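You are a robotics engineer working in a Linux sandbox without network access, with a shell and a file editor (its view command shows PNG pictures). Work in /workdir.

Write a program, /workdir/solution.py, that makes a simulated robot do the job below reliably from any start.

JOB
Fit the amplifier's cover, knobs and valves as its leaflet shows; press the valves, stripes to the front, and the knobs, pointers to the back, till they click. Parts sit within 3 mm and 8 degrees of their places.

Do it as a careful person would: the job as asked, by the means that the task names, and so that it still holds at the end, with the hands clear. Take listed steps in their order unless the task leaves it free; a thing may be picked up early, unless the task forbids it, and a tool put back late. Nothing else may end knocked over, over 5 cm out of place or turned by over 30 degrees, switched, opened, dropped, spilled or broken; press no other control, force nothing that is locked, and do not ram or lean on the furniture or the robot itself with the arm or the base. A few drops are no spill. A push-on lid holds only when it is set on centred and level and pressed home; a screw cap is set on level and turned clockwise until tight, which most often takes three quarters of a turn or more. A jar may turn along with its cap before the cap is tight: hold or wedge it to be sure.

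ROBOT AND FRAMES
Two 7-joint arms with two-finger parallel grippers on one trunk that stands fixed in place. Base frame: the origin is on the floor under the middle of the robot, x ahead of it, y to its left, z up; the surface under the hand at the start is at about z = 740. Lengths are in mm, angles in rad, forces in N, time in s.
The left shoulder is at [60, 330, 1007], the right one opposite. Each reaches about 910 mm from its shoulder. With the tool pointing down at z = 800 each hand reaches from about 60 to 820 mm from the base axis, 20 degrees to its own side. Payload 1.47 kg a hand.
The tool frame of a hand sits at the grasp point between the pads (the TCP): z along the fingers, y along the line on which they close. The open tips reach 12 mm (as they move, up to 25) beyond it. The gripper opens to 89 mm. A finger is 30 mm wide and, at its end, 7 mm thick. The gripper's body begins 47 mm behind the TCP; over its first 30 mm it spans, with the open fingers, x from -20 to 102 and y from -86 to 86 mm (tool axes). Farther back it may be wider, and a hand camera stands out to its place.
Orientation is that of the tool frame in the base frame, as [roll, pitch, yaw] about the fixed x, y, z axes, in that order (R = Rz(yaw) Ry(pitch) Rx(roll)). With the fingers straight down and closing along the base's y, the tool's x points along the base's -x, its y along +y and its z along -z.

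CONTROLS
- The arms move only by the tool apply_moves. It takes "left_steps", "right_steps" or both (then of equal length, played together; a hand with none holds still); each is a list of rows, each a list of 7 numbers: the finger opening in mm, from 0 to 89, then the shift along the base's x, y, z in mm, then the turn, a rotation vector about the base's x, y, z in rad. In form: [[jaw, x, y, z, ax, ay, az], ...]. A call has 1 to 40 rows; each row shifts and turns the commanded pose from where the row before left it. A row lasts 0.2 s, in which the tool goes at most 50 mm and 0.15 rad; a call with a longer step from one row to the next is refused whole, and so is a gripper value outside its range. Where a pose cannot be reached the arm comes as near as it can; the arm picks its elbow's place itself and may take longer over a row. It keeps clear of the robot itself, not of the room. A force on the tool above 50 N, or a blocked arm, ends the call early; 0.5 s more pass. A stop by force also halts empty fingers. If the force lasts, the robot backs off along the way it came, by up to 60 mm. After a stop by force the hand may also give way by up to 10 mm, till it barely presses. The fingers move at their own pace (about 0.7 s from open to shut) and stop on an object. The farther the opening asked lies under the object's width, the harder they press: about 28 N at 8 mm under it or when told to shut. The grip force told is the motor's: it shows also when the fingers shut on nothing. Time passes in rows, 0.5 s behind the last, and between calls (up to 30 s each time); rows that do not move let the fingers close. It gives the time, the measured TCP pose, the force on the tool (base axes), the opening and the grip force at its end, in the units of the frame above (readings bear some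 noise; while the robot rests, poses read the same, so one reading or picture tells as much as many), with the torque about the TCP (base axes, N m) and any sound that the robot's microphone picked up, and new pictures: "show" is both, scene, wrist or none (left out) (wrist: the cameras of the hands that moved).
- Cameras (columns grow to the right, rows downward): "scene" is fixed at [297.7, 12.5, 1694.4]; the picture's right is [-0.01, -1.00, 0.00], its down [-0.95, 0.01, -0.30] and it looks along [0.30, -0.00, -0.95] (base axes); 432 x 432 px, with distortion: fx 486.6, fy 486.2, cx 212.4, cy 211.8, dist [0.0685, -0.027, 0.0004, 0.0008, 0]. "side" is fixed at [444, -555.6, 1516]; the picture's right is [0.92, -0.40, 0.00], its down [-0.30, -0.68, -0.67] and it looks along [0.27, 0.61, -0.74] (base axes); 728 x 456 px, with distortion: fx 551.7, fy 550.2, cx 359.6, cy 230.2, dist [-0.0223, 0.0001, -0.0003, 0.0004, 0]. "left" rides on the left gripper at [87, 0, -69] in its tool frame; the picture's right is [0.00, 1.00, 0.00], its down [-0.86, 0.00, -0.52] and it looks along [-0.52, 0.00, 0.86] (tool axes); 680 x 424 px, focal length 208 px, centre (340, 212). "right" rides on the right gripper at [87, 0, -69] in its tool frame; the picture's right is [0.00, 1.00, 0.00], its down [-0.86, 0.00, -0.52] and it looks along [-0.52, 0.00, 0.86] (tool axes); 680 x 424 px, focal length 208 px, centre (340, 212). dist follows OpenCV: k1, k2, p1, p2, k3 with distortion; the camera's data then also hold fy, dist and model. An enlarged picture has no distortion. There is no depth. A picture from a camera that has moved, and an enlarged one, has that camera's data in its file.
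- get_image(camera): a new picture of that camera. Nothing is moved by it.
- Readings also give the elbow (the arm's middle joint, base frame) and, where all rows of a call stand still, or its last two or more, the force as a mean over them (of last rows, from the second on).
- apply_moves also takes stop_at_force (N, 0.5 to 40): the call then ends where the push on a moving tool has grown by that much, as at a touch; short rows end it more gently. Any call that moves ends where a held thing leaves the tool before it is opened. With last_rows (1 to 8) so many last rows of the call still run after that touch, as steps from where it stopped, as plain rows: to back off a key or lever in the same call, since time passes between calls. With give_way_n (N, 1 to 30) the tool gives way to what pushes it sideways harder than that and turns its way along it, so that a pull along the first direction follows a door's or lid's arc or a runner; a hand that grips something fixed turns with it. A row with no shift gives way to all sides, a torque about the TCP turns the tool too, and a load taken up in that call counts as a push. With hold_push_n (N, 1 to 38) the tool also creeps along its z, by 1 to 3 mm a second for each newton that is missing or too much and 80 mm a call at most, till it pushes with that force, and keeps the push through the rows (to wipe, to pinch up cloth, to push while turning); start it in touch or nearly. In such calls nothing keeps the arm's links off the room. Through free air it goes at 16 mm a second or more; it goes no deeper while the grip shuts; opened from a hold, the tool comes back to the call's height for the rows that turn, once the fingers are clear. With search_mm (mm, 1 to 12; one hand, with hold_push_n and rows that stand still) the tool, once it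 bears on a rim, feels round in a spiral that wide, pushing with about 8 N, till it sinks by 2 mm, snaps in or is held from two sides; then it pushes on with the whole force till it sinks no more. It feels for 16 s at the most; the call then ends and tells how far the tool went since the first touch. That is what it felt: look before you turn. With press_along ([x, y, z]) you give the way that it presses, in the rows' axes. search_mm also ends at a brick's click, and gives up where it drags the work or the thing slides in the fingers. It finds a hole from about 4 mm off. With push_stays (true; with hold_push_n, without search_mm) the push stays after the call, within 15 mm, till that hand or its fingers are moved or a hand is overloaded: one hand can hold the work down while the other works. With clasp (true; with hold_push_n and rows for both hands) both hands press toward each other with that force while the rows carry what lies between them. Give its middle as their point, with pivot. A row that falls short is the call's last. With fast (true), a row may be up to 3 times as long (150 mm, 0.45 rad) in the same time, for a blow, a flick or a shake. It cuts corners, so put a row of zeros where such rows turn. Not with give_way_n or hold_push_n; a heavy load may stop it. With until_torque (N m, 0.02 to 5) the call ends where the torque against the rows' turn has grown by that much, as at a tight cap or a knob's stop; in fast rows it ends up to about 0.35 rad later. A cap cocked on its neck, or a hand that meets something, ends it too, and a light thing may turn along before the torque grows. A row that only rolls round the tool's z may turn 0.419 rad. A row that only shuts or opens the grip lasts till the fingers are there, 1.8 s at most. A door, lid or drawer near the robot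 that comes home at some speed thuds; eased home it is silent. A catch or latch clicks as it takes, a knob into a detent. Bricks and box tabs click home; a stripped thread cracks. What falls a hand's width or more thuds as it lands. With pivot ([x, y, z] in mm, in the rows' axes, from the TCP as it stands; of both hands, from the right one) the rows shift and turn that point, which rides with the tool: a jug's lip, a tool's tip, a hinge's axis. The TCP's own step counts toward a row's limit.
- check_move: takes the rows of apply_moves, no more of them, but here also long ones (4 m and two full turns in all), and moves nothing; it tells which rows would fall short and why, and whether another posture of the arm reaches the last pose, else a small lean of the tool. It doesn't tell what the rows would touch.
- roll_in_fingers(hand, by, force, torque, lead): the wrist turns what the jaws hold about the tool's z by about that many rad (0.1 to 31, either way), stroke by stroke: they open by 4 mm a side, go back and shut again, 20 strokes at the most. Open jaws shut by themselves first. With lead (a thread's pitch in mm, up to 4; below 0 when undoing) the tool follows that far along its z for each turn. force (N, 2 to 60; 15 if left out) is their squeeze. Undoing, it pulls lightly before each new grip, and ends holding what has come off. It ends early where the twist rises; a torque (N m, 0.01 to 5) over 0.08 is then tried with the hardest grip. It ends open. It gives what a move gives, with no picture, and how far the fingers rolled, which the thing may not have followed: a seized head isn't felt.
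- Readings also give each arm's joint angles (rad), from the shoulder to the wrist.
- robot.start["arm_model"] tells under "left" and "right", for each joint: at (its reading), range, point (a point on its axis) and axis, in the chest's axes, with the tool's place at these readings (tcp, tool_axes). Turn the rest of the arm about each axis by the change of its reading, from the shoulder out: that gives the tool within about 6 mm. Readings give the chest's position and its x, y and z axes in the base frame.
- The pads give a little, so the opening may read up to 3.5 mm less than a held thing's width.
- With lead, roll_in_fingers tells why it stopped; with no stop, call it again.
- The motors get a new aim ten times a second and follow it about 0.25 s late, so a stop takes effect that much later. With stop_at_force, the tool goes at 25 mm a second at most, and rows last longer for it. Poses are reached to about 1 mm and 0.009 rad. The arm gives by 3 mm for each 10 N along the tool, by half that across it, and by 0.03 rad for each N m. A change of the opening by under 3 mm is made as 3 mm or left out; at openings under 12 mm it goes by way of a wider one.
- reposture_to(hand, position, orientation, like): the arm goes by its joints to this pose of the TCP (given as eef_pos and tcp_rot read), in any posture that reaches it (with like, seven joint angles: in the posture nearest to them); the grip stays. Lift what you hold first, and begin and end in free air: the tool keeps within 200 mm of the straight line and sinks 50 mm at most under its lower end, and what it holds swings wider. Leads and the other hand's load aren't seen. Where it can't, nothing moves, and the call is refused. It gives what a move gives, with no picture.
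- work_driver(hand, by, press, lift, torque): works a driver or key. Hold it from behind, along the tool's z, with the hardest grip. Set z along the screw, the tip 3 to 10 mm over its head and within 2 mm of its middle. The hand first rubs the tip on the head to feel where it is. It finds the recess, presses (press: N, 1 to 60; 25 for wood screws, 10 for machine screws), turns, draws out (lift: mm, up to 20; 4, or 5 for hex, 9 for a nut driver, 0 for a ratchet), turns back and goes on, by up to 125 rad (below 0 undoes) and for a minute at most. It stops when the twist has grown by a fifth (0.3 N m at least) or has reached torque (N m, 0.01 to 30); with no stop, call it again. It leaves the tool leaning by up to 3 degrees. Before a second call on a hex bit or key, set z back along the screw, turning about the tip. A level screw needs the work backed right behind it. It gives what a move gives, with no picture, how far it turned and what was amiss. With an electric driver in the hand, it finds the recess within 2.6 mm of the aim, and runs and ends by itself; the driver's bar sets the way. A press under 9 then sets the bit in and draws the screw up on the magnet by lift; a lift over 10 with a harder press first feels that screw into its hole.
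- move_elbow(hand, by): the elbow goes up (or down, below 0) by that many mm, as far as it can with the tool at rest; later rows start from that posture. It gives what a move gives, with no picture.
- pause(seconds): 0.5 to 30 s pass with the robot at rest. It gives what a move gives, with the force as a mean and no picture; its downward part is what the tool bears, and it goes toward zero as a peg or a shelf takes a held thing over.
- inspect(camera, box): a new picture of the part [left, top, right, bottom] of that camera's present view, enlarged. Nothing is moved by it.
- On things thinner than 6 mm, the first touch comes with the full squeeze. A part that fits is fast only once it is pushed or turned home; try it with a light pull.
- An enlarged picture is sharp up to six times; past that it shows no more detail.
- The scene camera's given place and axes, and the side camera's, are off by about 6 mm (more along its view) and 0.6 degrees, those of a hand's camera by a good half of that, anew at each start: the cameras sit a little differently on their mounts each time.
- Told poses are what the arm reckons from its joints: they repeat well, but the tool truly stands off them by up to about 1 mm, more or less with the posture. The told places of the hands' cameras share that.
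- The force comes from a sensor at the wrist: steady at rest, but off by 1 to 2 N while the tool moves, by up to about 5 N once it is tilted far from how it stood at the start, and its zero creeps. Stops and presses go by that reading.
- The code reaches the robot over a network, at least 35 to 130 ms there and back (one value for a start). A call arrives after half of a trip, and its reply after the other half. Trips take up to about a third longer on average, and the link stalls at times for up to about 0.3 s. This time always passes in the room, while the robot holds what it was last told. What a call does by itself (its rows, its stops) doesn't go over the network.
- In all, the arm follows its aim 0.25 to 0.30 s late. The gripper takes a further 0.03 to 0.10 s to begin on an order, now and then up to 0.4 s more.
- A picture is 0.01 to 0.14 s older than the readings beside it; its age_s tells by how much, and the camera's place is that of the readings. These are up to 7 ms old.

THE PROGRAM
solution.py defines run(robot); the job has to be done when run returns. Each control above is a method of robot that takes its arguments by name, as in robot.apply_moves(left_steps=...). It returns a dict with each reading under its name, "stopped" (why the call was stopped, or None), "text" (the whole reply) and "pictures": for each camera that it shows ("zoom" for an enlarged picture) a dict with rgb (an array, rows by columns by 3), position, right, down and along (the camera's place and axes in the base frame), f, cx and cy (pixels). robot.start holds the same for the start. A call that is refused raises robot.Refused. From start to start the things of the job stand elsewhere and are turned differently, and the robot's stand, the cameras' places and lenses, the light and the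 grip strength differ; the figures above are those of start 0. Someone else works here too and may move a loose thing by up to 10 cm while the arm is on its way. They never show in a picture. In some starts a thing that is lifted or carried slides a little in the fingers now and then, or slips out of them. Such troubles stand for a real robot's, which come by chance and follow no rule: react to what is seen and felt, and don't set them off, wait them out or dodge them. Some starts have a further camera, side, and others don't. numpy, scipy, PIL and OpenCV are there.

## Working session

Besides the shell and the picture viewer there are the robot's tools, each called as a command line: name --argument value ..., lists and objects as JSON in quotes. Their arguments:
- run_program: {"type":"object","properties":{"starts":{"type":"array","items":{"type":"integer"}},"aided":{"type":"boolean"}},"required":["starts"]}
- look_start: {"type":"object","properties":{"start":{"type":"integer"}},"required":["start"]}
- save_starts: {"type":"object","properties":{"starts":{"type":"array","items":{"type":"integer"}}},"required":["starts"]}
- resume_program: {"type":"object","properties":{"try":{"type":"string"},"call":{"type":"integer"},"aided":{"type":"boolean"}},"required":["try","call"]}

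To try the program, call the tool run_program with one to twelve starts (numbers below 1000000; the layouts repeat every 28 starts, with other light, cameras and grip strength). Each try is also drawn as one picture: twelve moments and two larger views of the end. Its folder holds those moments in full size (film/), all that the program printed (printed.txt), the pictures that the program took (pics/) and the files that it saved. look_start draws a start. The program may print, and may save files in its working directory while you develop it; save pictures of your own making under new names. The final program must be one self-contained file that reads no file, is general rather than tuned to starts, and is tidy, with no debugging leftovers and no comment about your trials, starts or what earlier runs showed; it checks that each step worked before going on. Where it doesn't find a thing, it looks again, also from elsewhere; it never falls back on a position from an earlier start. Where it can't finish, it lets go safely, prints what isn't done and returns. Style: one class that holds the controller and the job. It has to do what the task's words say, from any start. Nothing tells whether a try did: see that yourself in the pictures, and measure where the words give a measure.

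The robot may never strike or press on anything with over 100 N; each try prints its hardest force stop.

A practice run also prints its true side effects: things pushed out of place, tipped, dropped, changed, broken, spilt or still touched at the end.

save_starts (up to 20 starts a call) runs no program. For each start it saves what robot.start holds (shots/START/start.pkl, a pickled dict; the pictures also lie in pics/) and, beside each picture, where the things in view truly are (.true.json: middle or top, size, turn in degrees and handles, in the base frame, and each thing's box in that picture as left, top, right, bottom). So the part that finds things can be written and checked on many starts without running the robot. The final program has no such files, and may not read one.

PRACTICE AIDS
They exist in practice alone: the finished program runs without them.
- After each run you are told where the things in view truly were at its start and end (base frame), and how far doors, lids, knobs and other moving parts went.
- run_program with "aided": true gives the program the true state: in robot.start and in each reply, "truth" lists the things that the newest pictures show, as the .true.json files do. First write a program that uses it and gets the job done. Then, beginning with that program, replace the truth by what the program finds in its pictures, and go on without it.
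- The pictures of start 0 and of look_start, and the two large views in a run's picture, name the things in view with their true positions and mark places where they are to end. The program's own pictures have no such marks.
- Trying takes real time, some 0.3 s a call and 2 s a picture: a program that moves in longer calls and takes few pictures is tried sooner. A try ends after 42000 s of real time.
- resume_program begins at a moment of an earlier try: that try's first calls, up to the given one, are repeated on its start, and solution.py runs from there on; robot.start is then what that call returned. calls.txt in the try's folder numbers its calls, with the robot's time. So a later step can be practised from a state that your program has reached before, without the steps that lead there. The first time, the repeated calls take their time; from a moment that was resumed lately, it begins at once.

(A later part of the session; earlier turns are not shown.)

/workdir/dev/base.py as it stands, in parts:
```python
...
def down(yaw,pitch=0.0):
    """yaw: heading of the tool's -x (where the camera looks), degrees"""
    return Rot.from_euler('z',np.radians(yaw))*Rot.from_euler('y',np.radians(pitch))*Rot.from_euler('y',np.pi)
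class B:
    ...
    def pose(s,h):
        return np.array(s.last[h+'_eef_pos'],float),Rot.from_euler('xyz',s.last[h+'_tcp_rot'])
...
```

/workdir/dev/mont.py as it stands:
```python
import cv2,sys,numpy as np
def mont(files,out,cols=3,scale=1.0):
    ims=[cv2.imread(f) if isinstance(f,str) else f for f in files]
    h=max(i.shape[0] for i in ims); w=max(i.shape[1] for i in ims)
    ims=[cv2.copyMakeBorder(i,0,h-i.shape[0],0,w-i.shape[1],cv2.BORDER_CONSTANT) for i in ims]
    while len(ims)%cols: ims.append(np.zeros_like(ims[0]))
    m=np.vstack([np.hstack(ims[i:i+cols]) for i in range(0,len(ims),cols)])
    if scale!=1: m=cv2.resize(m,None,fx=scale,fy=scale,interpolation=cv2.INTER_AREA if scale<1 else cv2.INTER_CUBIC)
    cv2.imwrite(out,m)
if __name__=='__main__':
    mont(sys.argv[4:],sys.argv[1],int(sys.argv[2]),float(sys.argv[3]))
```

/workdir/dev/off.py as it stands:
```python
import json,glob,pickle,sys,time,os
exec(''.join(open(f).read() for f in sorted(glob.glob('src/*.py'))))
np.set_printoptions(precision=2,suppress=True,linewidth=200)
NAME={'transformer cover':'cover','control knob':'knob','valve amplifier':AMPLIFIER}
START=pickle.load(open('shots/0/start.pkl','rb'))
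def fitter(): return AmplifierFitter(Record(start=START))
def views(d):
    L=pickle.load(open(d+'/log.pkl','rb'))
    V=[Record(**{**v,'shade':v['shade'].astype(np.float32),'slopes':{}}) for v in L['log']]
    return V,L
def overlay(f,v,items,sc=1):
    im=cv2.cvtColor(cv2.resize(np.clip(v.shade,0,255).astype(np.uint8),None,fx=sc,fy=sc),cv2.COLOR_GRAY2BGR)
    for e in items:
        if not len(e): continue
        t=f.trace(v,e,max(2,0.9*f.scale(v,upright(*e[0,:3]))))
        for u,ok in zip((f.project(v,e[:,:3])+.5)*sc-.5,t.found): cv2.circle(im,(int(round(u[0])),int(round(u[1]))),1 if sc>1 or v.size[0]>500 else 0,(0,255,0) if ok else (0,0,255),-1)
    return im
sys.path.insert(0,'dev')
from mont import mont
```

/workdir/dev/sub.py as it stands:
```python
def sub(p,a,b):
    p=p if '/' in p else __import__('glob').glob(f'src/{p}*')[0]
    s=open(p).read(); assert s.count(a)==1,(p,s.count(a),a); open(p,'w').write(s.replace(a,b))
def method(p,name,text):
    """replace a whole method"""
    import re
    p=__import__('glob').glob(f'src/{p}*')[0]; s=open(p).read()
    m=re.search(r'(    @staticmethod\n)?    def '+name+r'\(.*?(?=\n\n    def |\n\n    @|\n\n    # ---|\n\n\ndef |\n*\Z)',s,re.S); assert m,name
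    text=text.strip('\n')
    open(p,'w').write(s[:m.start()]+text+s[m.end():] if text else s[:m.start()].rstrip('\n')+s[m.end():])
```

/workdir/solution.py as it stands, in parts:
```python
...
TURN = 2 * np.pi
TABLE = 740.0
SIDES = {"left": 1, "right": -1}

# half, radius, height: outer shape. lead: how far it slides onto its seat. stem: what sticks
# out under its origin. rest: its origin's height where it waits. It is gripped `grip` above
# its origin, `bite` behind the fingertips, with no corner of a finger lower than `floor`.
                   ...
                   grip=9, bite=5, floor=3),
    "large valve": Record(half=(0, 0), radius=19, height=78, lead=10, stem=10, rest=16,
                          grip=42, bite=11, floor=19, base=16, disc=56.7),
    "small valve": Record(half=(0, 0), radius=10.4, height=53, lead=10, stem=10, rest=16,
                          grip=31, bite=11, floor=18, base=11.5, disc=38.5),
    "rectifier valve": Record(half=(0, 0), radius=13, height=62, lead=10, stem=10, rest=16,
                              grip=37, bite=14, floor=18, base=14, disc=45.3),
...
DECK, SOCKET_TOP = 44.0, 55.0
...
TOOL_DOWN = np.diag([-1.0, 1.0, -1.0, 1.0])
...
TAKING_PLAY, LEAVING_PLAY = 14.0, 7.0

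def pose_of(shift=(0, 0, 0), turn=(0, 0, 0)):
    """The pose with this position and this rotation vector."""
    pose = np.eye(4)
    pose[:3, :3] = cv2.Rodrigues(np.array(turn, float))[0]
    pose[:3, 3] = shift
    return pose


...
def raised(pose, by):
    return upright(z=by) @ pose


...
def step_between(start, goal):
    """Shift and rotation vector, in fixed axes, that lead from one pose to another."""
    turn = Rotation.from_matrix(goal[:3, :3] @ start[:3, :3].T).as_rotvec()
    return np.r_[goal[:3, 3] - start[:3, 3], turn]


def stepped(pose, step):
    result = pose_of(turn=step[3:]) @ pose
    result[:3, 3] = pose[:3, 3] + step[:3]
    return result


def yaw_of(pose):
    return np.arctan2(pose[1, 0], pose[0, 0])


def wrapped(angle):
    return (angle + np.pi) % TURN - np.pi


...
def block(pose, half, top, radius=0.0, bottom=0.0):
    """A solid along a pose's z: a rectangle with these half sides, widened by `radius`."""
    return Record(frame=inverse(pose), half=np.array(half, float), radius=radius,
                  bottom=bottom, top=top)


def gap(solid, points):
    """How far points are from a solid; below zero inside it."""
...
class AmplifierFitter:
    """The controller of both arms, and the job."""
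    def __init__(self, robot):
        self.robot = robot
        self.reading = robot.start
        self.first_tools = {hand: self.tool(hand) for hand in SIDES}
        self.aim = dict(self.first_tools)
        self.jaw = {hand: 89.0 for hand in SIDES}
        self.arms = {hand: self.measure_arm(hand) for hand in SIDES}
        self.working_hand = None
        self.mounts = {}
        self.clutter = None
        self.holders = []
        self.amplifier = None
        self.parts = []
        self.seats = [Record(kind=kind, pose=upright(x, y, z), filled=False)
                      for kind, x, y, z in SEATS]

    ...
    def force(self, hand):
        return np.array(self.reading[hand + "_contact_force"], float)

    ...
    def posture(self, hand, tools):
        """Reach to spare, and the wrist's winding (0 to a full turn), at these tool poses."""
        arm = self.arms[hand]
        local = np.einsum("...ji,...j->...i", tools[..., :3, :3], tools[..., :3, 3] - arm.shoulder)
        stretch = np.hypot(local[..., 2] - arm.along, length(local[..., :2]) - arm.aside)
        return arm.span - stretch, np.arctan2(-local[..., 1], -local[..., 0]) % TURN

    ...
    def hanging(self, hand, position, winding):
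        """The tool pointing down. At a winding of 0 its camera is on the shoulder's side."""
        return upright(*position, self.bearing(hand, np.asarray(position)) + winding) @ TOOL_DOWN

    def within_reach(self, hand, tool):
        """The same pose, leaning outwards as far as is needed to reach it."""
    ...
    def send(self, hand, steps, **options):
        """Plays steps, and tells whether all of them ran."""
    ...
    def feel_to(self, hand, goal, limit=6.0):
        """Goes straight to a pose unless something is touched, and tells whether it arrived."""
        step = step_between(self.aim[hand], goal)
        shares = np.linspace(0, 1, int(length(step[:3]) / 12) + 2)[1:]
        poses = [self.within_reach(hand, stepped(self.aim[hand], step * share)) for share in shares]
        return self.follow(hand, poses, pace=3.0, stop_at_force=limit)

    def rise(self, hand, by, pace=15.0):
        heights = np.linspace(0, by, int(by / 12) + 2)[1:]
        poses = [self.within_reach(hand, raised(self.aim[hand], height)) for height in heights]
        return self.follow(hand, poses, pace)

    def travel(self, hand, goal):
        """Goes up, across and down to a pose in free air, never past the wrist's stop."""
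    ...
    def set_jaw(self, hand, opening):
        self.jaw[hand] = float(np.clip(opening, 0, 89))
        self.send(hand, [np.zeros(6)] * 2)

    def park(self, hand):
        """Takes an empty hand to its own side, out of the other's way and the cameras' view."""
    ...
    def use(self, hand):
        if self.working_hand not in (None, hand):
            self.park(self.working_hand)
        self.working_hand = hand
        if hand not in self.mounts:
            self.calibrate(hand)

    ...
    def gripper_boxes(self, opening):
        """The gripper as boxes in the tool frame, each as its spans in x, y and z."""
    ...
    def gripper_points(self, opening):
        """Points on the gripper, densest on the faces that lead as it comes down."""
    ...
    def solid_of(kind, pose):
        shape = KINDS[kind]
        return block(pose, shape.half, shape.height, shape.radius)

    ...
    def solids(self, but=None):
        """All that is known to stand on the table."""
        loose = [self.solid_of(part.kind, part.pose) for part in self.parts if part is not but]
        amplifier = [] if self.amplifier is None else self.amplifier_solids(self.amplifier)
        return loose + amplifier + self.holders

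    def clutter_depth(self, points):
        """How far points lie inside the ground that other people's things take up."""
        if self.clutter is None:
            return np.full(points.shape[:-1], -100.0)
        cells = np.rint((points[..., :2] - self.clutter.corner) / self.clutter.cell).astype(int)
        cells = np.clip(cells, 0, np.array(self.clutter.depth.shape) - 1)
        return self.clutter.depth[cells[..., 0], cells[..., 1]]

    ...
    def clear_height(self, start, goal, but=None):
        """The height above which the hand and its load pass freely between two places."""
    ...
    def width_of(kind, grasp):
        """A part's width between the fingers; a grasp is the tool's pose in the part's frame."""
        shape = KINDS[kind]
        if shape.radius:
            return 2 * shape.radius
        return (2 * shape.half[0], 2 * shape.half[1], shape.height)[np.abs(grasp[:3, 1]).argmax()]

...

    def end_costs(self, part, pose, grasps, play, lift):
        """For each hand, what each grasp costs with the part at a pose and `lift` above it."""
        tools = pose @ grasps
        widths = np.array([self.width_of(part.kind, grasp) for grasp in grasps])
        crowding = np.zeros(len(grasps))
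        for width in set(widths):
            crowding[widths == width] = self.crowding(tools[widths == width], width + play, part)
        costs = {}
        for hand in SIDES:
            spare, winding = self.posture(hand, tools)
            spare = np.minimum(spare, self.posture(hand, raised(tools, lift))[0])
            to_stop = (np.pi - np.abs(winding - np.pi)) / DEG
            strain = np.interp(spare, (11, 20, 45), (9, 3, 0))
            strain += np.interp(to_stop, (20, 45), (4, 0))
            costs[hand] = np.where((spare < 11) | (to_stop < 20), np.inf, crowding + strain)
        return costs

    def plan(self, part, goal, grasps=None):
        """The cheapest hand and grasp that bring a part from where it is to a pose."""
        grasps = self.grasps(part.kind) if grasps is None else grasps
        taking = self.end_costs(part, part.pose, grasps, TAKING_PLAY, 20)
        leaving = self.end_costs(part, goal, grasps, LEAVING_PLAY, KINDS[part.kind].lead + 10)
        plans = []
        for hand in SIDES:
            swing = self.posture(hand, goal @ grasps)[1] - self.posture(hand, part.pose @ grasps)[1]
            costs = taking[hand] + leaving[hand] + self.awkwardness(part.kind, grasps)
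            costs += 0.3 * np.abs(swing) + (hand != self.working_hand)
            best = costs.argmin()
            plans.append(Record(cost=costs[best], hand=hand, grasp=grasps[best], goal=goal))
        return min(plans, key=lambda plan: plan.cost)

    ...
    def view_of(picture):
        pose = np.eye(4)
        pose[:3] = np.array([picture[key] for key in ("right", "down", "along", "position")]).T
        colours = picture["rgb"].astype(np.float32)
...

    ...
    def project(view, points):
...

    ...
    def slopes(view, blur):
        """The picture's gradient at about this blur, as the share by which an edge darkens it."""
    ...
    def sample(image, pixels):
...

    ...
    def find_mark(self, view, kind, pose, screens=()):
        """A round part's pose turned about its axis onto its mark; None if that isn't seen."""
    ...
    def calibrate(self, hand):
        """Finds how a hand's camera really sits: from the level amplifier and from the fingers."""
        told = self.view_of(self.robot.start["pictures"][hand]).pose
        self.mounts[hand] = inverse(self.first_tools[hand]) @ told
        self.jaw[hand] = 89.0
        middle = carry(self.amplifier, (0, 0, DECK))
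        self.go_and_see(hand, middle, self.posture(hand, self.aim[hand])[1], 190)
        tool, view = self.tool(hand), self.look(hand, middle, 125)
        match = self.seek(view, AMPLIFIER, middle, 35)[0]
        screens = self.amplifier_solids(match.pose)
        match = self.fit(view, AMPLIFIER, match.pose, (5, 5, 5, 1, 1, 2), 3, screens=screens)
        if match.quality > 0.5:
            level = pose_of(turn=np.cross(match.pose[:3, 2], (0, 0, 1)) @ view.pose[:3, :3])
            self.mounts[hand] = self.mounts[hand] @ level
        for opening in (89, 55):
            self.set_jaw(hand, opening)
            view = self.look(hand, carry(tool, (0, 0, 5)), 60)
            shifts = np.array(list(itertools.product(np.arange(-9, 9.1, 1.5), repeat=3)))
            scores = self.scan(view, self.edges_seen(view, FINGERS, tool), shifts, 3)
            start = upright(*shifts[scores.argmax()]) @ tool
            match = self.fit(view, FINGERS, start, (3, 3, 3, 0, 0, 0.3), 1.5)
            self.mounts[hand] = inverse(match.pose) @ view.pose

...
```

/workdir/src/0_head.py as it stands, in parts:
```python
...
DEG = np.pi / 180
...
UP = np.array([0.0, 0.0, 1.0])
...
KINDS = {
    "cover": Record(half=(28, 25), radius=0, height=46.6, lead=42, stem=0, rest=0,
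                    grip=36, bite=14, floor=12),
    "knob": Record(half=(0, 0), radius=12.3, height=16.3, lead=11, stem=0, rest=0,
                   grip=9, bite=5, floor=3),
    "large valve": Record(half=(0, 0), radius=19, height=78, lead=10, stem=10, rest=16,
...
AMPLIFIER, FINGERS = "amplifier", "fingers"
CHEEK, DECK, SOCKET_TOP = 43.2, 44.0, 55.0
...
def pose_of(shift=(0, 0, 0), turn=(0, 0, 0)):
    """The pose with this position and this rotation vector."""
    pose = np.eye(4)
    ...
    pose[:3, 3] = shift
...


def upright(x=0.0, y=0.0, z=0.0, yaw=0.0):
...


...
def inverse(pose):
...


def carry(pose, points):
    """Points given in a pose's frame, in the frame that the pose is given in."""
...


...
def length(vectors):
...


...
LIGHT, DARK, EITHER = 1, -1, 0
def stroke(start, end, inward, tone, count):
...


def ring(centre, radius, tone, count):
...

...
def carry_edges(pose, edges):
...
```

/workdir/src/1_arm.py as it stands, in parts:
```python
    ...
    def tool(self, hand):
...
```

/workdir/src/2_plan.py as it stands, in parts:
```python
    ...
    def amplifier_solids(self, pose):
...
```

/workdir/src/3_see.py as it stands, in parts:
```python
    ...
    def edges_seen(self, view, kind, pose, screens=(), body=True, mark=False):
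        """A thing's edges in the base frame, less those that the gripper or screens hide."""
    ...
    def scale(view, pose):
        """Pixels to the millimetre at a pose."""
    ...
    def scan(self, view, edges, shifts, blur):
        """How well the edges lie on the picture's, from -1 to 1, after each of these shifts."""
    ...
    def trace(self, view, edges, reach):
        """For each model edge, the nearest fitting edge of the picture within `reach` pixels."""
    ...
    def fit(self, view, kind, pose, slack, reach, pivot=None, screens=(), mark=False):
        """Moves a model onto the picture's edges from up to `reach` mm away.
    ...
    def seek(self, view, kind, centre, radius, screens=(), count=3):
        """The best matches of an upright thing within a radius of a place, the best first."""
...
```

```bash
cd /workdir && cat > dev/t_cal3.py <<'E'
exec(open('dev/off.py').read())
rows=[];rim=[];hole=[]
for d in sorted(glob.glob('runs/01[12]_*')):
    V,L=views(d); a=[t for t in L['truth'] if t['name']=='valve amplifier'][0]
    for i in range(7,len(V),3):
        f=fitter(); v=V[i]
        ms=[]
        for dz in (-8,-4,0,4):
            m=Record(pose=upright(*a['centre'][:2],740+dz,a['yaw']*DEG))
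            for r in (6,2,1,1): m=f.fit(v,AMPLIFIER,m.pose,(5,5,5,1,1,2),r,screens=f.amplifier_solids(m.pose))
            ms.append(m)
        m=max(ms,key=lambda m:m.quality)
        if m.quality<.9: print(d,i,m.quality); continue
        eye=carry(inverse(m.pose),v.pose[:3,3]); sc=f.scale(v,m.pose)
        for x in (-85,85):
            e=carry_edges(m.pose,stroke((x,-60,CHEEK),(x,60,CHEEK),(x/14,0,0),DARK,20))
            o=[np.median(f.trace(v,e,r).offsets)/f.scale(v,upright(*e[10,:3])) for r in (3,6)]
            rows.append((np.degrees(np.arctan2((eye[0]-x)*np.sign(x),eye[2]-44)),*o))
        for s in f.seats[3:]:
            for R,tone,z,out in ((KINDS[s.kind].base+1.9,LIGHT,.5,rim),(3.7,DARK,0,hole)):
                e0=ring(s.pose[:3,3]-UP*z,R,tone,24); c=(e0[:,6:8]@(s.pose[:2,3]-eye[:2]))/R/length(s.pose[:2,3]-eye[:2])
                e=carry_edges(m.pose,e0)
                out+=list(zip(c,*[f.trace(v,e,r).offsets/sc for r in (3,6)]))
rows=np.array(sorted(rows)); print(rows[::2].T.round(1))
for out in (rim,hole):
    o=np.array(out)
    for lo,hi in ((-1,-.6),(-.6,0),(0,.6),(.6,1)): k=(o[:,0]>lo)&(o[:,0]<=hi); print(lo,hi,np.percentile(o[k,1:],[15,50,85],axis=0).T.ravel())
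E
python3 dev/t_cal3.py
```

```text
runs/011_start2 10 0.5983827493261455
runs/012_start57 10 0.8891891891891892
[[-37.6 -37.4 -37.  -34.  -33.7 -33.6 -32.5 -31.3 -30.4 -27.6 -24.9 -17.  -13.3 -12.8 -10.7  -7.6  -7.6  -5.9  -3.9  -2.1  -1.2]
 [ -0.    0.   -0.1  -0.2  -0.2  -0.1  -0.2  -0.2  -0.1  -0.1   0.   -0.3  -0.2  -0.6  -0.5  -0.3  -0.2  -0.1  -0.4  -0.9  -0.5]
 [  0.    0.   -0.1  -0.2  -0.2  -0.2  -0.2  -0.2  -0.2  -0.2   0.   -0.4  -0.3  -0.8  -0.7  -0.4  -0.3  -0.3  -0.5  -0.9  -0.6]]
-1 -0.6 [-0.08  0.08  0.18  0.    0.    0.19]
-0.6 0 [-0.09  0.09  0.29  0.    0.18  0.37]
0 0.6 [-0.4  -0.09  0.27 -0.36  0.    0.35]
0.6 1 [-0.16  0.17  0.39 -0.43  0.17  0.38]
-1 -0.6 [0.   0.1  0.24 0.16 0.19 0.35]
-0.6 0 [0.   0.1  0.2  0.16 0.19 0.36]
0 0.6 [0.   0.1  0.24 0.16 0.19 0.34]
0.6 1 [0.   0.09 0.24 0.   0.18 0.31]
```

```bash
cd /workdir && cat > dev/t_cal.py <<'E'
exec(open('dev/off.py').read())
for d in sorted(glob.glob('runs/01[12]_*')):
    V,L=views(d); a=[t for t in L['truth'] if t['name']=='valve amplifier'][0]
    print(d[5:],end=' ')
    for i in range(7,len(V),3):
        f=fitter(); v=V[i]; h=v.camera
        mount=inverse(v.tool)@v.pose; r=[]
        for w in V[i+1:i+3]:
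            w.pose=w.tool@mount
            shifts = np.array(list(itertools.product(np.arange(-12, 12.1, 1.2), repeat=3)))
            sc=f.scan(w,f.edges_seen(w,FINGERS,w.tool),shifts,3)
            mm=f.fit(w,FINGERS,upright(*shifts[sc.argmax()])@w.tool,(3,3,3,0,0,.3),2)
            r.append((mm.quality,inverse(mm.pose)@w.pose))
        q,mount=max(r,key=lambda x:x[0]); v.pose=v.tool@mount
        ms=f.seek(v,AMPLIFIER,np.array(v.point),35); m=ms[0]
        m=f.fit(v,AMPLIFIER,m.pose,(5,5,5,1,1,2),4,screens=f.amplifier_solids(m.pose))
        lv=np.cross(m.pose[:3,2],(0,0,1))@v.tool[:3,:3]
        A=v.tool@upright(z=10)@pose_of(turn=lv)@upright(z=-10)@inverse(v.tool)@m.pose
        e=A[:3,3]-(*a['centre'][:2],740)
        print(f"| {h[0]} f{r[0][0]:.2f},{r[1][0]:.2f} d{length(r[0][1][:3,3]-r[1][1][:3,3]):.1f} q{ms[0].quality:.2f} {m.quality:.2f} tilt{length(lv)/DEG:.2f} {(e@v.tool[:3,:3]).round(1)}",end='')
    print()
E
python3 dev/t_cal.py
```

```text
011_start12 | l f0.65,0.60 d3.2 q0.94 0.96 tilt0.25 [-0.4 -0.5 -0.5]
011_start2 | l f0.71,1.00 d0.3 q0.96 0.96 tilt0.09 [ 0.4 -0.1  0.3]| r f0.91,1.00 d0.4 q0.64 0.64 tilt0.35 [ 0.5 -0.7  0.2]
012_start57 | l f0.88,0.99 d0.2 q0.93 0.93 tilt0.21 [ 0.   0.2 -0.4]| r f0.76,0.85 d0.2 q0.89 0.89 tilt0.20 [ 0.   0.2 -0.3]
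012_start59 | l f0.80,0.74 d0.5 q0.97 0.98 tilt0.51 [-0.7 -0.  -0.1]| r f0.98,0.78 d0.7 q0.98 0.98 tilt0.39 [ 0.4  0.8 -0.5]
012_start62 | l f0.82,0.86 d0.1 q0.97 0.96 tilt0.16 [-0.2 -0.2 -0.4]| r f0.93,0.98 d0.2 q0.96 0.96 tilt0.19 [ 0.2 -0.1 -0. ]
012_start64 | l f0.80,0.92 d0.4 q0.97 0.97 tilt0.43 [-1.3 -0.1  0.5]| r f0.96,0.83 d0.5 q0.98 0.98 tilt0.28 [-0.8 -0.1  0.3]
012_start65 | l f0.86,0.87 d0.1 q0.94 0.96 tilt0.20 [-0.7  0.1 -0.5]| r f0.87,0.83 d0.3 q0.94 0.96 tilt0.61 [1.  0.2 0.3]
012_start66 | l f0.75,0.91 d0.5 q0.95 0.95 tilt0.48 [ 0.7 -0.2 -0. ]| r f0.73,0.79 d0.2 q0.87 0.94 tilt0.51 [ 0.6  0.1 -0.6]
012_start71 | l f0.87,0.88 d0.7 q0.94 0.94 tilt0.50 [0.5 0.1 0.2]| r f0.89,0.87 d0.7 q0.93 0.93 tilt0.25 [ 0.3 -0.3 -0.3]
012_start75 | l f0.77,0.93 d0.2 q0.94 0.94 tilt0.35 [-0.6  0.1 -0.1]| r f0.80,0.88 d0.2 q0.94 0.94 tilt0.20 [-0.1 -0.2 -0.2]
012_start82 | l f0.82,0.72 d0.6 q0.96 0.95 tilt0.10 [-0.  -0.3 -0.4]| r f0.90,0.83 d0.5 q0.76 0.95 tilt0.21 [ 0.4 -0.1  1.2]
012_start83 | l f0.43,0.93 d5.9 q0.92 0.96 tilt0.28 [ 0.7 -0.4  0.5]| r f0.93,0.93 d0.4 q0.98 0.99 tilt0.18 [-0.1 -0.4 -0.2]
```

```bash
cd /workdir && python3 - <<'E'
exec(open('dev/sub.py').read())
method('3','calibrate','')
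method('3','go_and_see','')
method('3','look','''
    def enlarge(self, camera, low, high):
        reply = self.robot.inspect(camera=camera, box=[int(value) for value in (*low, *high)])
        return self.view_of(reply["pictures"]["zoom"])

    def look(self, hand, point, radius):
        """A hand camera's enlarged view of what lies within a radius of a point."""
        tool, whole = self.tool(hand), self.view_of(self.robot.start["pictures"][hand])
        whole.pose = tool @ self.mounts[hand]
        axes = whole.pose[:3, :2].T
        corners = self.project(whole, point + radius * np.vstack([axes, -axes]))
        view = self.enlarge(hand, np.clip(corners.min(0), 0, whole.size - 40),
                            np.clip(corners.max(0), 40, whole.size))
        view.pose, view.opening = whole.pose, self.opening(hand)
        view.gripper = [block(tool @ upright(x.mean(), y.mean()), (np.ptp(x) / 2, np.ptp(y) / 2),
                              z[1], bottom=z[0])
                        for x, y, z in self.gripper_boxes(view.opening)[:-2]]
        return view

    def look_from_above(self):
        """The scene camera's enlarged views, joined into one that looks straight down."""
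        whole = self.view_of(self.robot.start["pictures"]["scene"])
        spans = [np.arange(middle - SURVEYED, middle + SURVEYED, CELL) for middle in MIDDLE]
        ground = np.stack(np.meshgrid(*spans, TABLE, indexing="ij"), -1)[:, :, 0]
        shade, weight = 0.0, 1e-6
        for corner in itertools.product((0, 0.31, 0.62), repeat=2):
            tile = self.enlarge("scene", whole.size * corner, whole.size * np.add(corner, 0.38))
            pixels = self.project(tile, ground - self.scene_error)
            share = self.sample(np.outer(*map(np.hanning, tile.shade.shape)), pixels)
            shade, weight = shade + share * self.sample(tile.shade, pixels), weight + share
        eye = whole.pose[:3, 3] + self.scene_error
        return Record(pose=upright(*eye, -TURN / 4) @ TOOL_DOWN, focal=(eye[2] - TABLE) / CELL,
                      centre=(eye - ground[0, 0])[1::-1] / CELL,
                      shade=(shade / weight).astype(np.float32), slopes={}, gripper=[])
''')
sub('0','''        self.mounts = {}
''','''        self.mounts = {hand: inverse(self.tool(hand)) @ self.view_of(picture).pose
                       for hand, picture in robot.start["pictures"].items() if hand in SIDES}
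        self.calibrated = set()
        self.scene_error = np.zeros(3)
        self.held = None
        self.decoys = []
''')
sub('0','''        self.first_tools = {hand: self.tool(hand) for hand in SIDES}
        self.aim = dict(self.first_tools)
''','''        self.aim = {hand: self.tool(hand) for hand in SIDES}
''')
sub('0','''        self.holders = []
''','''        self.holders = {}
''')
sub('2','loose + amplifier + self.holders','loose + amplifier + list(self.holders.values())')
sub('0','''SIDES = {"left": 1, "right": -1}
''','''SIDES = {"left": 1, "right": -1}
# The square of ground that is surveyed: its middle, half its side, and the side of one cell.
MIDDLE, SURVEYED, CELL = np.array([560.0, 50.0]), 520.0, 0.8
''')
sub('1','if hand not in self.mounts:','if hand not in self.calibrated and self.amplifier is not None:')
sub('1','pace=3.0, stop_at_force','pace=5.0, stop_at_force')
sub('2','''        cells = np.rint((points[..., :2] - self.clutter.corner) / self.clutter.cell).astype(int)
        cells = np.clip(cells, 0, np.array(self.clutter.depth.shape) - 1)
        return self.clutter.depth[cells[..., 0], cells[..., 1]]''','''        cells = np.rint((points[..., :2] - MIDDLE + SURVEYED) / CELL).astype(int)
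        cells = np.clip(cells, 0, len(self.clutter) - 1)
        return self.clutter[cells[..., 0], cells[..., 1]]''')
method('2','hover','''
    def go_above(self, hand, tool, least=TABLE):
        """Brings the hand and its load over all that is in the way, to above a tool pose."""
        floor = max(least, self.clear_height(self.aim[hand][:3, 3], tool[:3, 3]))
        points = self.gripper_points(self.opening(hand) if self.held else self.jaw[hand])
        if self.held:
            points = np.vstack([points, carry(self.held.pose, -KINDS[self.held.kind].stem * UP)])
        lift, hover = (max(0.0, floor - carry(self.within_reach(hand, pose), points)[:, 2].min())
                       for pose in (self.aim[hand], tool))
        if not (self.rise(hand, lift) and self.travel(hand, raised(tool, hover))):
            raise Mishap(f"the {hand} hand was stopped on its way: {self.reading['stopped']}")
''')
sub('0','''

def pose_of(''','''# Raised where a step didn't work; the job then looks afresh and tries again.
Mishap = RuntimeError


def pose_of(''')
E
cat > src/4_find.py <<'E'

    # ---------------------------------------------------------------- finding things

    def open_seats(self, kind):
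        return [seat for seat in self.seats if seat.kind == kind and not seat.filled]

    def loose(self, kind):
        return [part for part in self.parts if part.kind == kind]

    def survey(self):
        """Finds the amplifier and the loose parts afresh, with both hands out of the way."""
        for hand in SIDES:
            self.park(hand)
        view = self.look_from_above()
        self.amplifier, self.parts = None, []
        self.take_stock(view, MIDDLE, SURVEYED - 40)
        self.map_clutter(view)

    def take_stock(self, view, centre, radius):
        """Adds the things that are still missing, as far as a view shows them."""
        if self.amplifier is None:
            match = self.seek(view, AMPLIFIER, centre, radius - 80, count=8)[0]
            self.amplifier = match.pose if match.quality > 0.42 else None
        for kind in ("small valve", "rectifier valve", "large valve", "cover", "knob"):
            wanted = len(self.open_seats(kind))
            if len(self.loose(kind)) >= wanted:
                continue
            matches = self.seek(view, kind, centre, radius, count=24)
            for match in matches:
                match.quality -= 0.12 * sum(length(match.pose[:3, 3] - decoy) < 15
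                                            for decoy in self.decoys)
            for match in sorted(matches, key=lambda match: -match.quality):
                middle = carry(match.pose, 14 * UP)
                free = all(gap(solid, middle) > 8 for solid in self.solids())
                if free and match.quality > 0.35 and len(self.loose(kind)) < wanted:
                    self.parts.append(Record(kind=kind, pose=match.pose, examined=False))
            if "valve" in kind and len(self.loose(kind)) == 2:
                self.note_holder(kind)

    def note_holder(self, kind):
        """Two valves of a kind stand at the two ends of their holder."""
        one, other = (part.pose[:2, 3] for part in self.loose(kind))
        pose = upright(*(one + other) / 2, TABLE, np.arctan2(*(other - one)[::-1]))
        margin = KINDS[kind].base + 8
        if length(other - one) < 170:
            self.holders[kind] = block(pose, (length(other - one) / 2 + margin, margin), 16)

    def map_clutter(self, view):
        """Marks the ground where the picture is busy with things that aren't the job's."""
        busy = (length(self.slopes(view, 1.4)) > 0.09).astype(np.uint8)
        for solid in self.solids():
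            x, y = solid.half + solid.radius + 6
            corners = list(itertools.product((-x, x), (-y, y), (solid.bottom, solid.top)))
            pixels = self.project(view, carry(inverse(solid.frame), corners))
            cv2.fillConvexPoly(busy, cv2.convexHull(pixels.astype(np.int32)), 0)
        disc = cv2.getStructuringElement(cv2.MORPH_ELLIPSE, (29, 29))
        busy = cv2.morphologyEx(cv2.morphologyEx(busy, cv2.MORPH_CLOSE, disc), cv2.MORPH_OPEN, disc)
        inside, outside = (cv2.distanceTransform(mask, cv2.DIST_L2, 5) for mask in (busy, 1 - busy))
        self.clutter = CELL * np.clip(inside - outside, -500, 500)

    def go_and_see(self, hand, point, winding, aside, height):
        """Brings the empty hand above a point, `aside` from it on the camera's side."""
        self.jaw[hand] = 89.0
        tool = self.hanging(hand, point, np.clip(winding, 40 * DEG, 320 * DEG)) @ upright(x=aside)
        self.go_above(hand, tool, TABLE + height)

    def calibrate(self, hand):
        """Finds how a hand's camera really sits: from the fingers and from the level amplifier."""
        middle, shoulder = carry(self.amplifier, DECK * UP), self.arms[hand].shoulder
        place = shoulder + (middle - shoulder) * min(1, 780 / length(middle - shoulder))
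        winding = 90 * DEG if self.posture(hand, self.aim[hand])[1] < np.pi else 270 * DEG
        self.go_and_see(hand, place, winding, 0, 175)
        tool, told, mounts = self.tool(hand), self.mounts[hand], []
        shifts = np.array(list(itertools.product(np.arange(-12, 12.1, 1.2), repeat=3)))
        for opening in (40, 56, 72, 89):
            self.set_jaw(hand, opening)
            view = self.look(hand, carry(tool, 5 * UP), opening / 2 + 20)
            scores = self.scan(view, self.edges_seen(view, FINGERS, tool), shifts, 3)
            start = upright(*shifts[scores.argmax()]) @ tool
            match = self.fit(view, FINGERS, start, (3, 3, 3, 0, 0, 0.3), 2)
            mounts.append(step_between(told, inverse(match.pose) @ view.pose))
        self.mounts[hand] = stepped(told, np.median(mounts, axis=0))
        surveyed = self.amplifier
        view = self.locate_amplifier(hand, middle, 125)
        match = self.fit(view, AMPLIFIER, self.amplifier, (5, 5, 5, 1, 1, 2), 4,
                         screens=self.amplifier_solids(self.amplifier))
        if match.quality > 0.6:
            level = pose_of(turn=np.cross(match.pose[:3, 2], UP) @ tool[:3, :3])
            self.mounts[hand] = level @ self.mounts[hand]
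        error = step_between(surveyed, self.amplifier)
        if not self.calibrated and length(error[:3]) < 40 and abs(error[5]) < 3 * DEG:
            self.correct_survey(error[:3])
        self.calibrated.add(hand)

    def correct_survey(self, shift):
        """Moves all that the scene camera found by as much as it turned out to be off."""
        self.scene_error = self.scene_error + shift
        for part in self.parts:
            part.pose = upright(*shift) @ part.pose
        for holder in self.holders.values():
            holder.frame = holder.frame @ upright(*-shift)
        self.clutter = np.roll(self.clutter, np.rint(shift[:2] / CELL).astype(int), (0, 1))

    def locate_amplifier(self, hand, point, radius):
        """Measures where the amplifier stands, from its part around a point. Gives the view."""
        view = self.look(hand, point, radius)
        match = self.fit(view, AMPLIFIER, self.amplifier, (3, 3, 0, 0, 0, 1), 3,
                         screens=self.screens(hand))
        for reach in (35, 130):
            if match.quality < 0.55:
                middle = carry(self.amplifier, DECK * UP)
                wider = self.look(hand, middle, 100 + reach)
                other = self.seek(wider, AMPLIFIER, middle, reach, self.load_solids(hand), 6)[0]
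                if other.quality > match.quality + 0.1:
                    view, match = wider, other
        if match.quality < 0.4:
            raise Mishap("the amplifier isn't where it was seen")
        self.amplifier = match.pose
        return view

    def load_solids(self, hand):
        if not self.held:
            return []
        return [self.solid_of(self.held.kind, self.tool(hand) @ self.held.pose)]

    def screens(self, hand, but=None):
        return self.solids(but) + self.load_solids(hand)

    def spot(self, hand, part, radius):
        """Measures a loose part with a hand's camera, and tells whether its turn was seen too."""
        shape, screens = KINDS[part.kind], self.solids(part)
        view = self.look(hand, carry(part.pose, shape.height / 2 * UP), 32 + radius + shape.half[0])
        match = self.seek(view, part.kind, part.pose[:3, 3], radius, screens, 4)[0]
        if match.quality < 0.45:
            self.decoys.append(part.pose[:3, 3])
            raise Mishap(f"a {part.kind} isn't where it was seen")
        if part.kind == "cover":
            flipped = abs(wrapped(yaw_of(match.pose) - yaw_of(part.pose))) > TURN / 4
            part.pose = match.pose @ upright(yaw=np.pi * flipped)
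            return True
        marked = self.find_mark(view, part.kind, match.pose, screens)
        part.pose = match.pose @ upright(yaw=yaw_of(part.pose)) if marked is None else marked
        return marked is not None

    def examine(self, part):
        """Goes round a part until it is known exactly how it stands."""
        place = part.pose[:3, 3]
        hand = min(SIDES, key=lambda hand: length(place - self.arms[hand].shoulder)
                   - 100 * (hand == self.working_hand))
        self.use(hand)
        windings = np.array([45, 315, 225, 135, 90, 180, 270]) * DEG
        if self.posture(hand, self.aim[hand])[1] > np.pi:
            windings = TURN - windings
        aside = 35 if "valve" in part.kind else -15
        for winding in windings:
            self.go_and_see(hand, part.pose[:3, 3], winding, aside, 90)
            if self.spot(hand, part, 18):
                part.examined = True
                return
        self.decoys.append(place)
        raise Mishap(f"no mark is to be seen on a {part.kind}")
E
cat > src/5_job.py <<'E'

    # ---------------------------------------------------------------- handling a part

    def take(self, hand, part, grasp):
        self.use(hand)
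        width = self.width_of(part.kind, grasp)
        self.jaw[hand] = width + TAKING_PLAY
        self.go_above(hand, part.pose @ grasp)
        examined = part.pose
        self.spot(hand, part, 6)
        change = step_between(examined, part.pose)
        if length(change[:3]) > 4 or length(change[3:]) > 10 * DEG:
            raise Mishap(f"a {part.kind} has moved")
        if not self.feel_to(hand, part.pose @ grasp):
            raise Mishap(f"the hand met something beside a {part.kind}")
        self.settle(hand, part.pose @ grasp, 0.5)
        self.set_jaw(hand, 0)
        if not width - 4 < self.opening(hand) < width + 2.5:
            self.set_jaw(hand, width + TAKING_PLAY)
            raise Mishap(f"the fingers missed a {part.kind}")
        self.parts = [other for other in self.parts if other is not part]
        self.held = Record(kind=part.kind, pose=inverse(self.tool(hand)) @ part.pose,
                           home=part.pose)
        self.held.pose[1, 3] = 0.0
        self.rise(hand, 15, pace=4.0)

    def gauge(self, hand):
        """Measures how the part sits in the fingers."""
        held, tool = self.held, self.tool(hand)
        shape, pose = KINDS[held.kind], tool @ held.pose
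        view = self.look(hand, carry(pose, shape.height / 2 * UP), 16 + shape.half[0] + shape.height / 3)
        match = self.fit(view, held.kind, pose, (2, 1, 0.3, 0.3, 2, 0.5), 3, pivot=tool)
        if match.quality < 0.4:
            raise Mishap(f"the {held.kind} isn't in the fingers as it should be")
        marked = None if held.kind == "cover" else self.find_mark(view, held.kind, match.pose)
        held.pose = inverse(tool) @ (match.pose if marked is None else marked)

    def tool_at(self, seat):
        """The tool's pose at which the part that it holds is home in a seat."""
        return self.amplifier @ seat.pose @ inverse(self.held.pose)

    def press(self, hand, goal):
        """Pushes the held part straight down, and tells whether it went home."""
        kind, free, home = self.held.kind, self.force(hand)[2], False
        for _ in range(70):
            entered = KINDS[kind].lead + goal[2, 3] - self.tool(hand)[2, 3]
            push = self.force(hand)[2] - free
            if home or push > (42 if entered > 2.5 and kind != "cover" else 9):
                break
            if not self.nudge(hand, goal, -1.5):
                break
            home = "snap" in str(self.reading.get("heard"))
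        for _ in range(30):
            if self.force(hand)[2] - free < 2.5:
                break
            self.nudge(hand, goal, 2.5)
        self.aim[hand] = self.tool(hand)
        return home or kind == "cover" and entered > KINDS[kind].lead - 3

    def let_go(self, hand):
        self.set_jaw(hand, self.opening(hand) + LEAVING_PLAY)
        self.held = None

    def insert(self, hand, seat):
        lead = KINDS[seat.kind].lead
        self.go_above(hand, self.tool_at(seat))
        self.locate_amplifier(hand, carry(self.amplifier, DECK * UP), 110)
        self.gauge(hand)
        for attempt in range(3):
            self.feel_to(hand, raised(self.tool_at(seat), lead + 35))
            self.locate_amplifier(hand, carry(self.amplifier, seat.pose[:3, 3]), 70)
            self.gauge(hand)
            goal = self.tool_at(seat)
            self.feel_to(hand, raised(goal, lead + 2.5))
            self.settle(hand, raised(goal, lead + 2), 0.15)
            if self.press(hand, goal):
                self.let_go(hand)
                seat.filled = True
                self.rise(hand, 60)
                return
        raise Mishap(f"the {seat.kind} didn't go home")

    # ---------------------------------------------------------------- the job

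    def best_plan(self, part, seat):
        plans = []
        for flip in (0, np.pi)[:1 + (part.kind == "cover")]:
            turned = Record(**{**vars(part), "pose": part.pose @ upright(yaw=flip)})
            plan = self.plan(turned, self.amplifier @ seat.pose, but=part)
            plan.part, plan.pose, plan.seat = part, turned.pose, seat
            plans.append(plan)
        return min(plans, key=lambda plan: plan.cost)

    def fit_one(self, kind):
        if self.amplifier is None or not self.loose(kind):
            raise Mishap("not found")
        for part in self.loose(kind):
            if not part.examined:
                self.examine(part)
        choices = [[self.best_plan(part, seat) for part, seat in zip(self.loose(kind), seats)]
                   for seats in itertools.permutations(self.open_seats(kind))]
        plans = min(choices, key=lambda plans: sum(min(plan.cost, 999) for plan in plans))
        plan = min(plans, key=lambda plan: plan.cost)
        if not np.isfinite(plan.cost):
            raise Mishap("no plan")
        plan.part.pose = plan.pose
        self.take(plan.hand, plan.part, plan.grasp)
        self.insert(plan.hand, plan.seat)

    def run(self):
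        self.survey()
        for kind in KINDS:
            mishaps = 0
            while self.open_seats(kind):
                try:
                    self.fit_one(kind)
                except Mishap as mishap:
                    print(mishap)
                    mishaps += 1
                    if self.held or mishaps > 2:
                        return
                    self.survey()
        self.park(self.working_hand)


def run(robot):
    AmplifierFitter(robot).run()
E
python3 - <<'E'
import os; os.chdir('/workdir')
exec(open('dev/sub.py').read())
sub('1','''    def rise(self''','''    def nudge(self, hand, goal, climb):
        """One small step up or down that also steers the tool onto the vertical of a pose."""
        step = 0.8 * step_between(self.tool(hand), goal)
        step[2] = climb
        return self.send(hand, [step])

    def settle(self, hand, goal, within):
        """Takes out what a move ended off by."""
        for _ in range(5):
            miss = step_between(self.tool(hand), goal)
            if length(miss[:2]) < within and abs(miss[2]) < 0.6:
                break
            self.nudge(hand, goal, 0.8 * miss[2])
        self.aim[hand] = self.tool(hand)

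    def rise(self''')
sub('2','def end_costs(self, part, pose, grasps, play, lift):','def end_costs(self, part, pose, grasps, play, lift, but):')
sub('2','width + play, part)','width + play, but)')
sub('2','def plan(self, part, goal, grasps=None):','def plan(self, part, goal, but, grasps=None):')
sub('2','TAKING_PLAY, 20)','TAKING_PLAY, 20, but)')
sub('2','KINDS[part.kind].lead + 10)','KINDS[part.kind].lead + 10, but)')
E
cat > dev/dbg.py <<'E'


import pickle, time, traceback
np.set_printoptions(precision=1, suppress=True, linewidth=200)
TN={'cover':'transformer cover','knob':'control knob',AMPLIFIER:'valve amplifier'}
class Spy:
    def __init__(s,robot): s.r=robot; s.start=robot.start; s.Refused=robot.Refused; s.truth=robot.start.get('truth') or []; s.n=0; s.out=open('log.txt','w',buffering=1); s.t=0
    def log(s,*a): print(f'[{s.n}]',*a,file=s.out)
    def __getattr__(s,name):
        fn=getattr(s.r,name)
        def call(**k):
            r=fn(**k); s.n+=1; s.t=r.get('t',s.t)
            if r.get('truth'): s.truth=r['truth']
            if r.get('stopped') or r.get('heard'): s.log('  !',name,r.get('stopped'),r.get('heard'))
            return r
        return call
class Dbg(AmplifierFitter):
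    views=[]; depth=0
    def vs(s,kind,pose):
        T=[t for t in s.robot.truth if t['name']==TN.get(kind,kind)]
        c=carry(pose,UP*(43 if kind==AMPLIFIER else (KINDS[kind].height-KINDS[kind].stem)/2))
        if not T: return f'at {c} yaw {yaw_of(pose)/DEG:.0f} tilt {np.degrees(np.arccos(min(1,pose[2,2]))):.0f}'
        t=min(T,key=lambda t:length(c-t['centre']))
        return f"err {c-t['centre']} yaw {wrapped(yaw_of(pose)-t['yaw']*DEG)/DEG:.1f} tilt {np.degrees(np.arccos(min(1,pose[2,2]))):.0f}/{t['tilt']}"
    def keep(s,v,**k):
        v.n=s.robot.n
        s.views.append(dict(n=v.n,caller=[f.name for f in traceback.extract_stack() if f.name not in('keep','look','w')][-1],truth=s.robot.truth,held=s.held and dict(vars(s.held)),amp=s.amplifier,filled=[x.filled for x in s.seats],parts=[dict(vars(p)) for p in s.parts],**k,view={a:(np.rint(x).astype(np.uint8) if a=='shade' else x) for a,x in vars(v).items() if a!='slopes'}))
        return v
    def look(s,hand,point,radius): return s.keep(super().look(hand,point,radius),hand=hand,point=point,radius=radius,tool=s.tool(hand))
    def look_from_above(s): return s.keep(super().look_from_above())
    def fit(s,*a,**k):
        m=super().fit(*a,**k); s.qs.append(m.quality); return m
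    def nudge(s,hand,goal,climb):
        r=super().nudge(hand,goal,climb); s.trail.append((*step_between(goal,s.tool(hand))[:3],*s.force(hand))); return r
    qs=[]; trail=[]
def wrap(name,after):
    base=getattr(AmplifierFitter,name)
    def w(s,*a,**k):
        s.qs=[]; s.trail=[]; t0=time.process_time(); s.before=s.held and s.held.pose
        try: r=base(s,*a,**k)
        except Exception as e:
            s.robot.log(name,'RAISED',repr(e),f'q{max(s.qs,default=0):.2f}'); raise
        s.robot.log(name,after(s,r,*a,**k),f'q{max(s.qs):.2f}' if s.qs else '',f'cpu{time.process_time()-t0:.0f}' if time.process_time()-t0>3 else ''); s.qs=[]
        return r
    setattr(Dbg,name,w)
wrap('survey',lambda s,r:(s.amplifier is not None and s.vs(AMPLIFIER,s.amplifier) or 'NO AMP')+''.join(f'\n     {p.kind} {s.vs(p.kind,p.pose)}' for p in s.parts))
wrap('calibrate',lambda s,r,h:f'{h} {s.mounts[h][:3,3]} scene {s.scene_error}')
wrap('locate_amplifier',lambda s,r,*a:s.vs(AMPLIFIER,s.amplifier)+f' {s.amplifier[:2,3].round(2).tolist()}')
wrap('spot',lambda s,r,h,p,*a:f'{h} {p.kind} {r} {s.vs(p.kind,p.pose)}')
wrap('take',lambda s,r,h,p,g:f'{h} {p.kind} w{s.opening(h)} f{s.reading[h+"_gripper_force"]} lean{np.degrees(np.arcsin(g[2,0])):.0f} side{np.degrees(np.arctan2(g[0,0],-g[1,0])):.0f} wind{s.posture(h,s.tool(h))[1]/DEG:.0f} t{s.robot.t:.0f}')
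wrap('gauge',lambda s,r,h,*a,**k:f'{s.vs(s.held.kind,s.tool(h)@s.held.pose)} change {step_between(s.before,s.held.pose)/(1,1,1,DEG,DEG,DEG)} w{s.opening(h)}')
wrap('press',lambda s,r,*a:f'{r} '+' '.join(f'{t[2]:.1f}/{t[5]:.0f}' for t in s.trail)+f' end {np.array(s.trail[-1]) if s.trail else 0}')
def run(robot):
    f=Dbg(Spy(robot))
    try: f.run()
    except Exception: f.robot.log(traceback.format_exc()); print('CRASH')
    print('filled',sum(x.filled for x in f.seats),'calls',f.robot.n,'t',f.robot.t)
    pickle.dump(f.views,open('log.pkl','wb'))
E
cat > dev/build.sh <<'E'
#!/bin/sh
cd /workdir; cat src/*.py > solution.py
[ "$1" = dbg ] && cat dev/dbg.py >> solution.py
python3 -m py_compile solution.py && wc -l solution.py
E
chmod +x dev/build.sh; dev/build.sh dbg
```

```text
1124 solution.py
```

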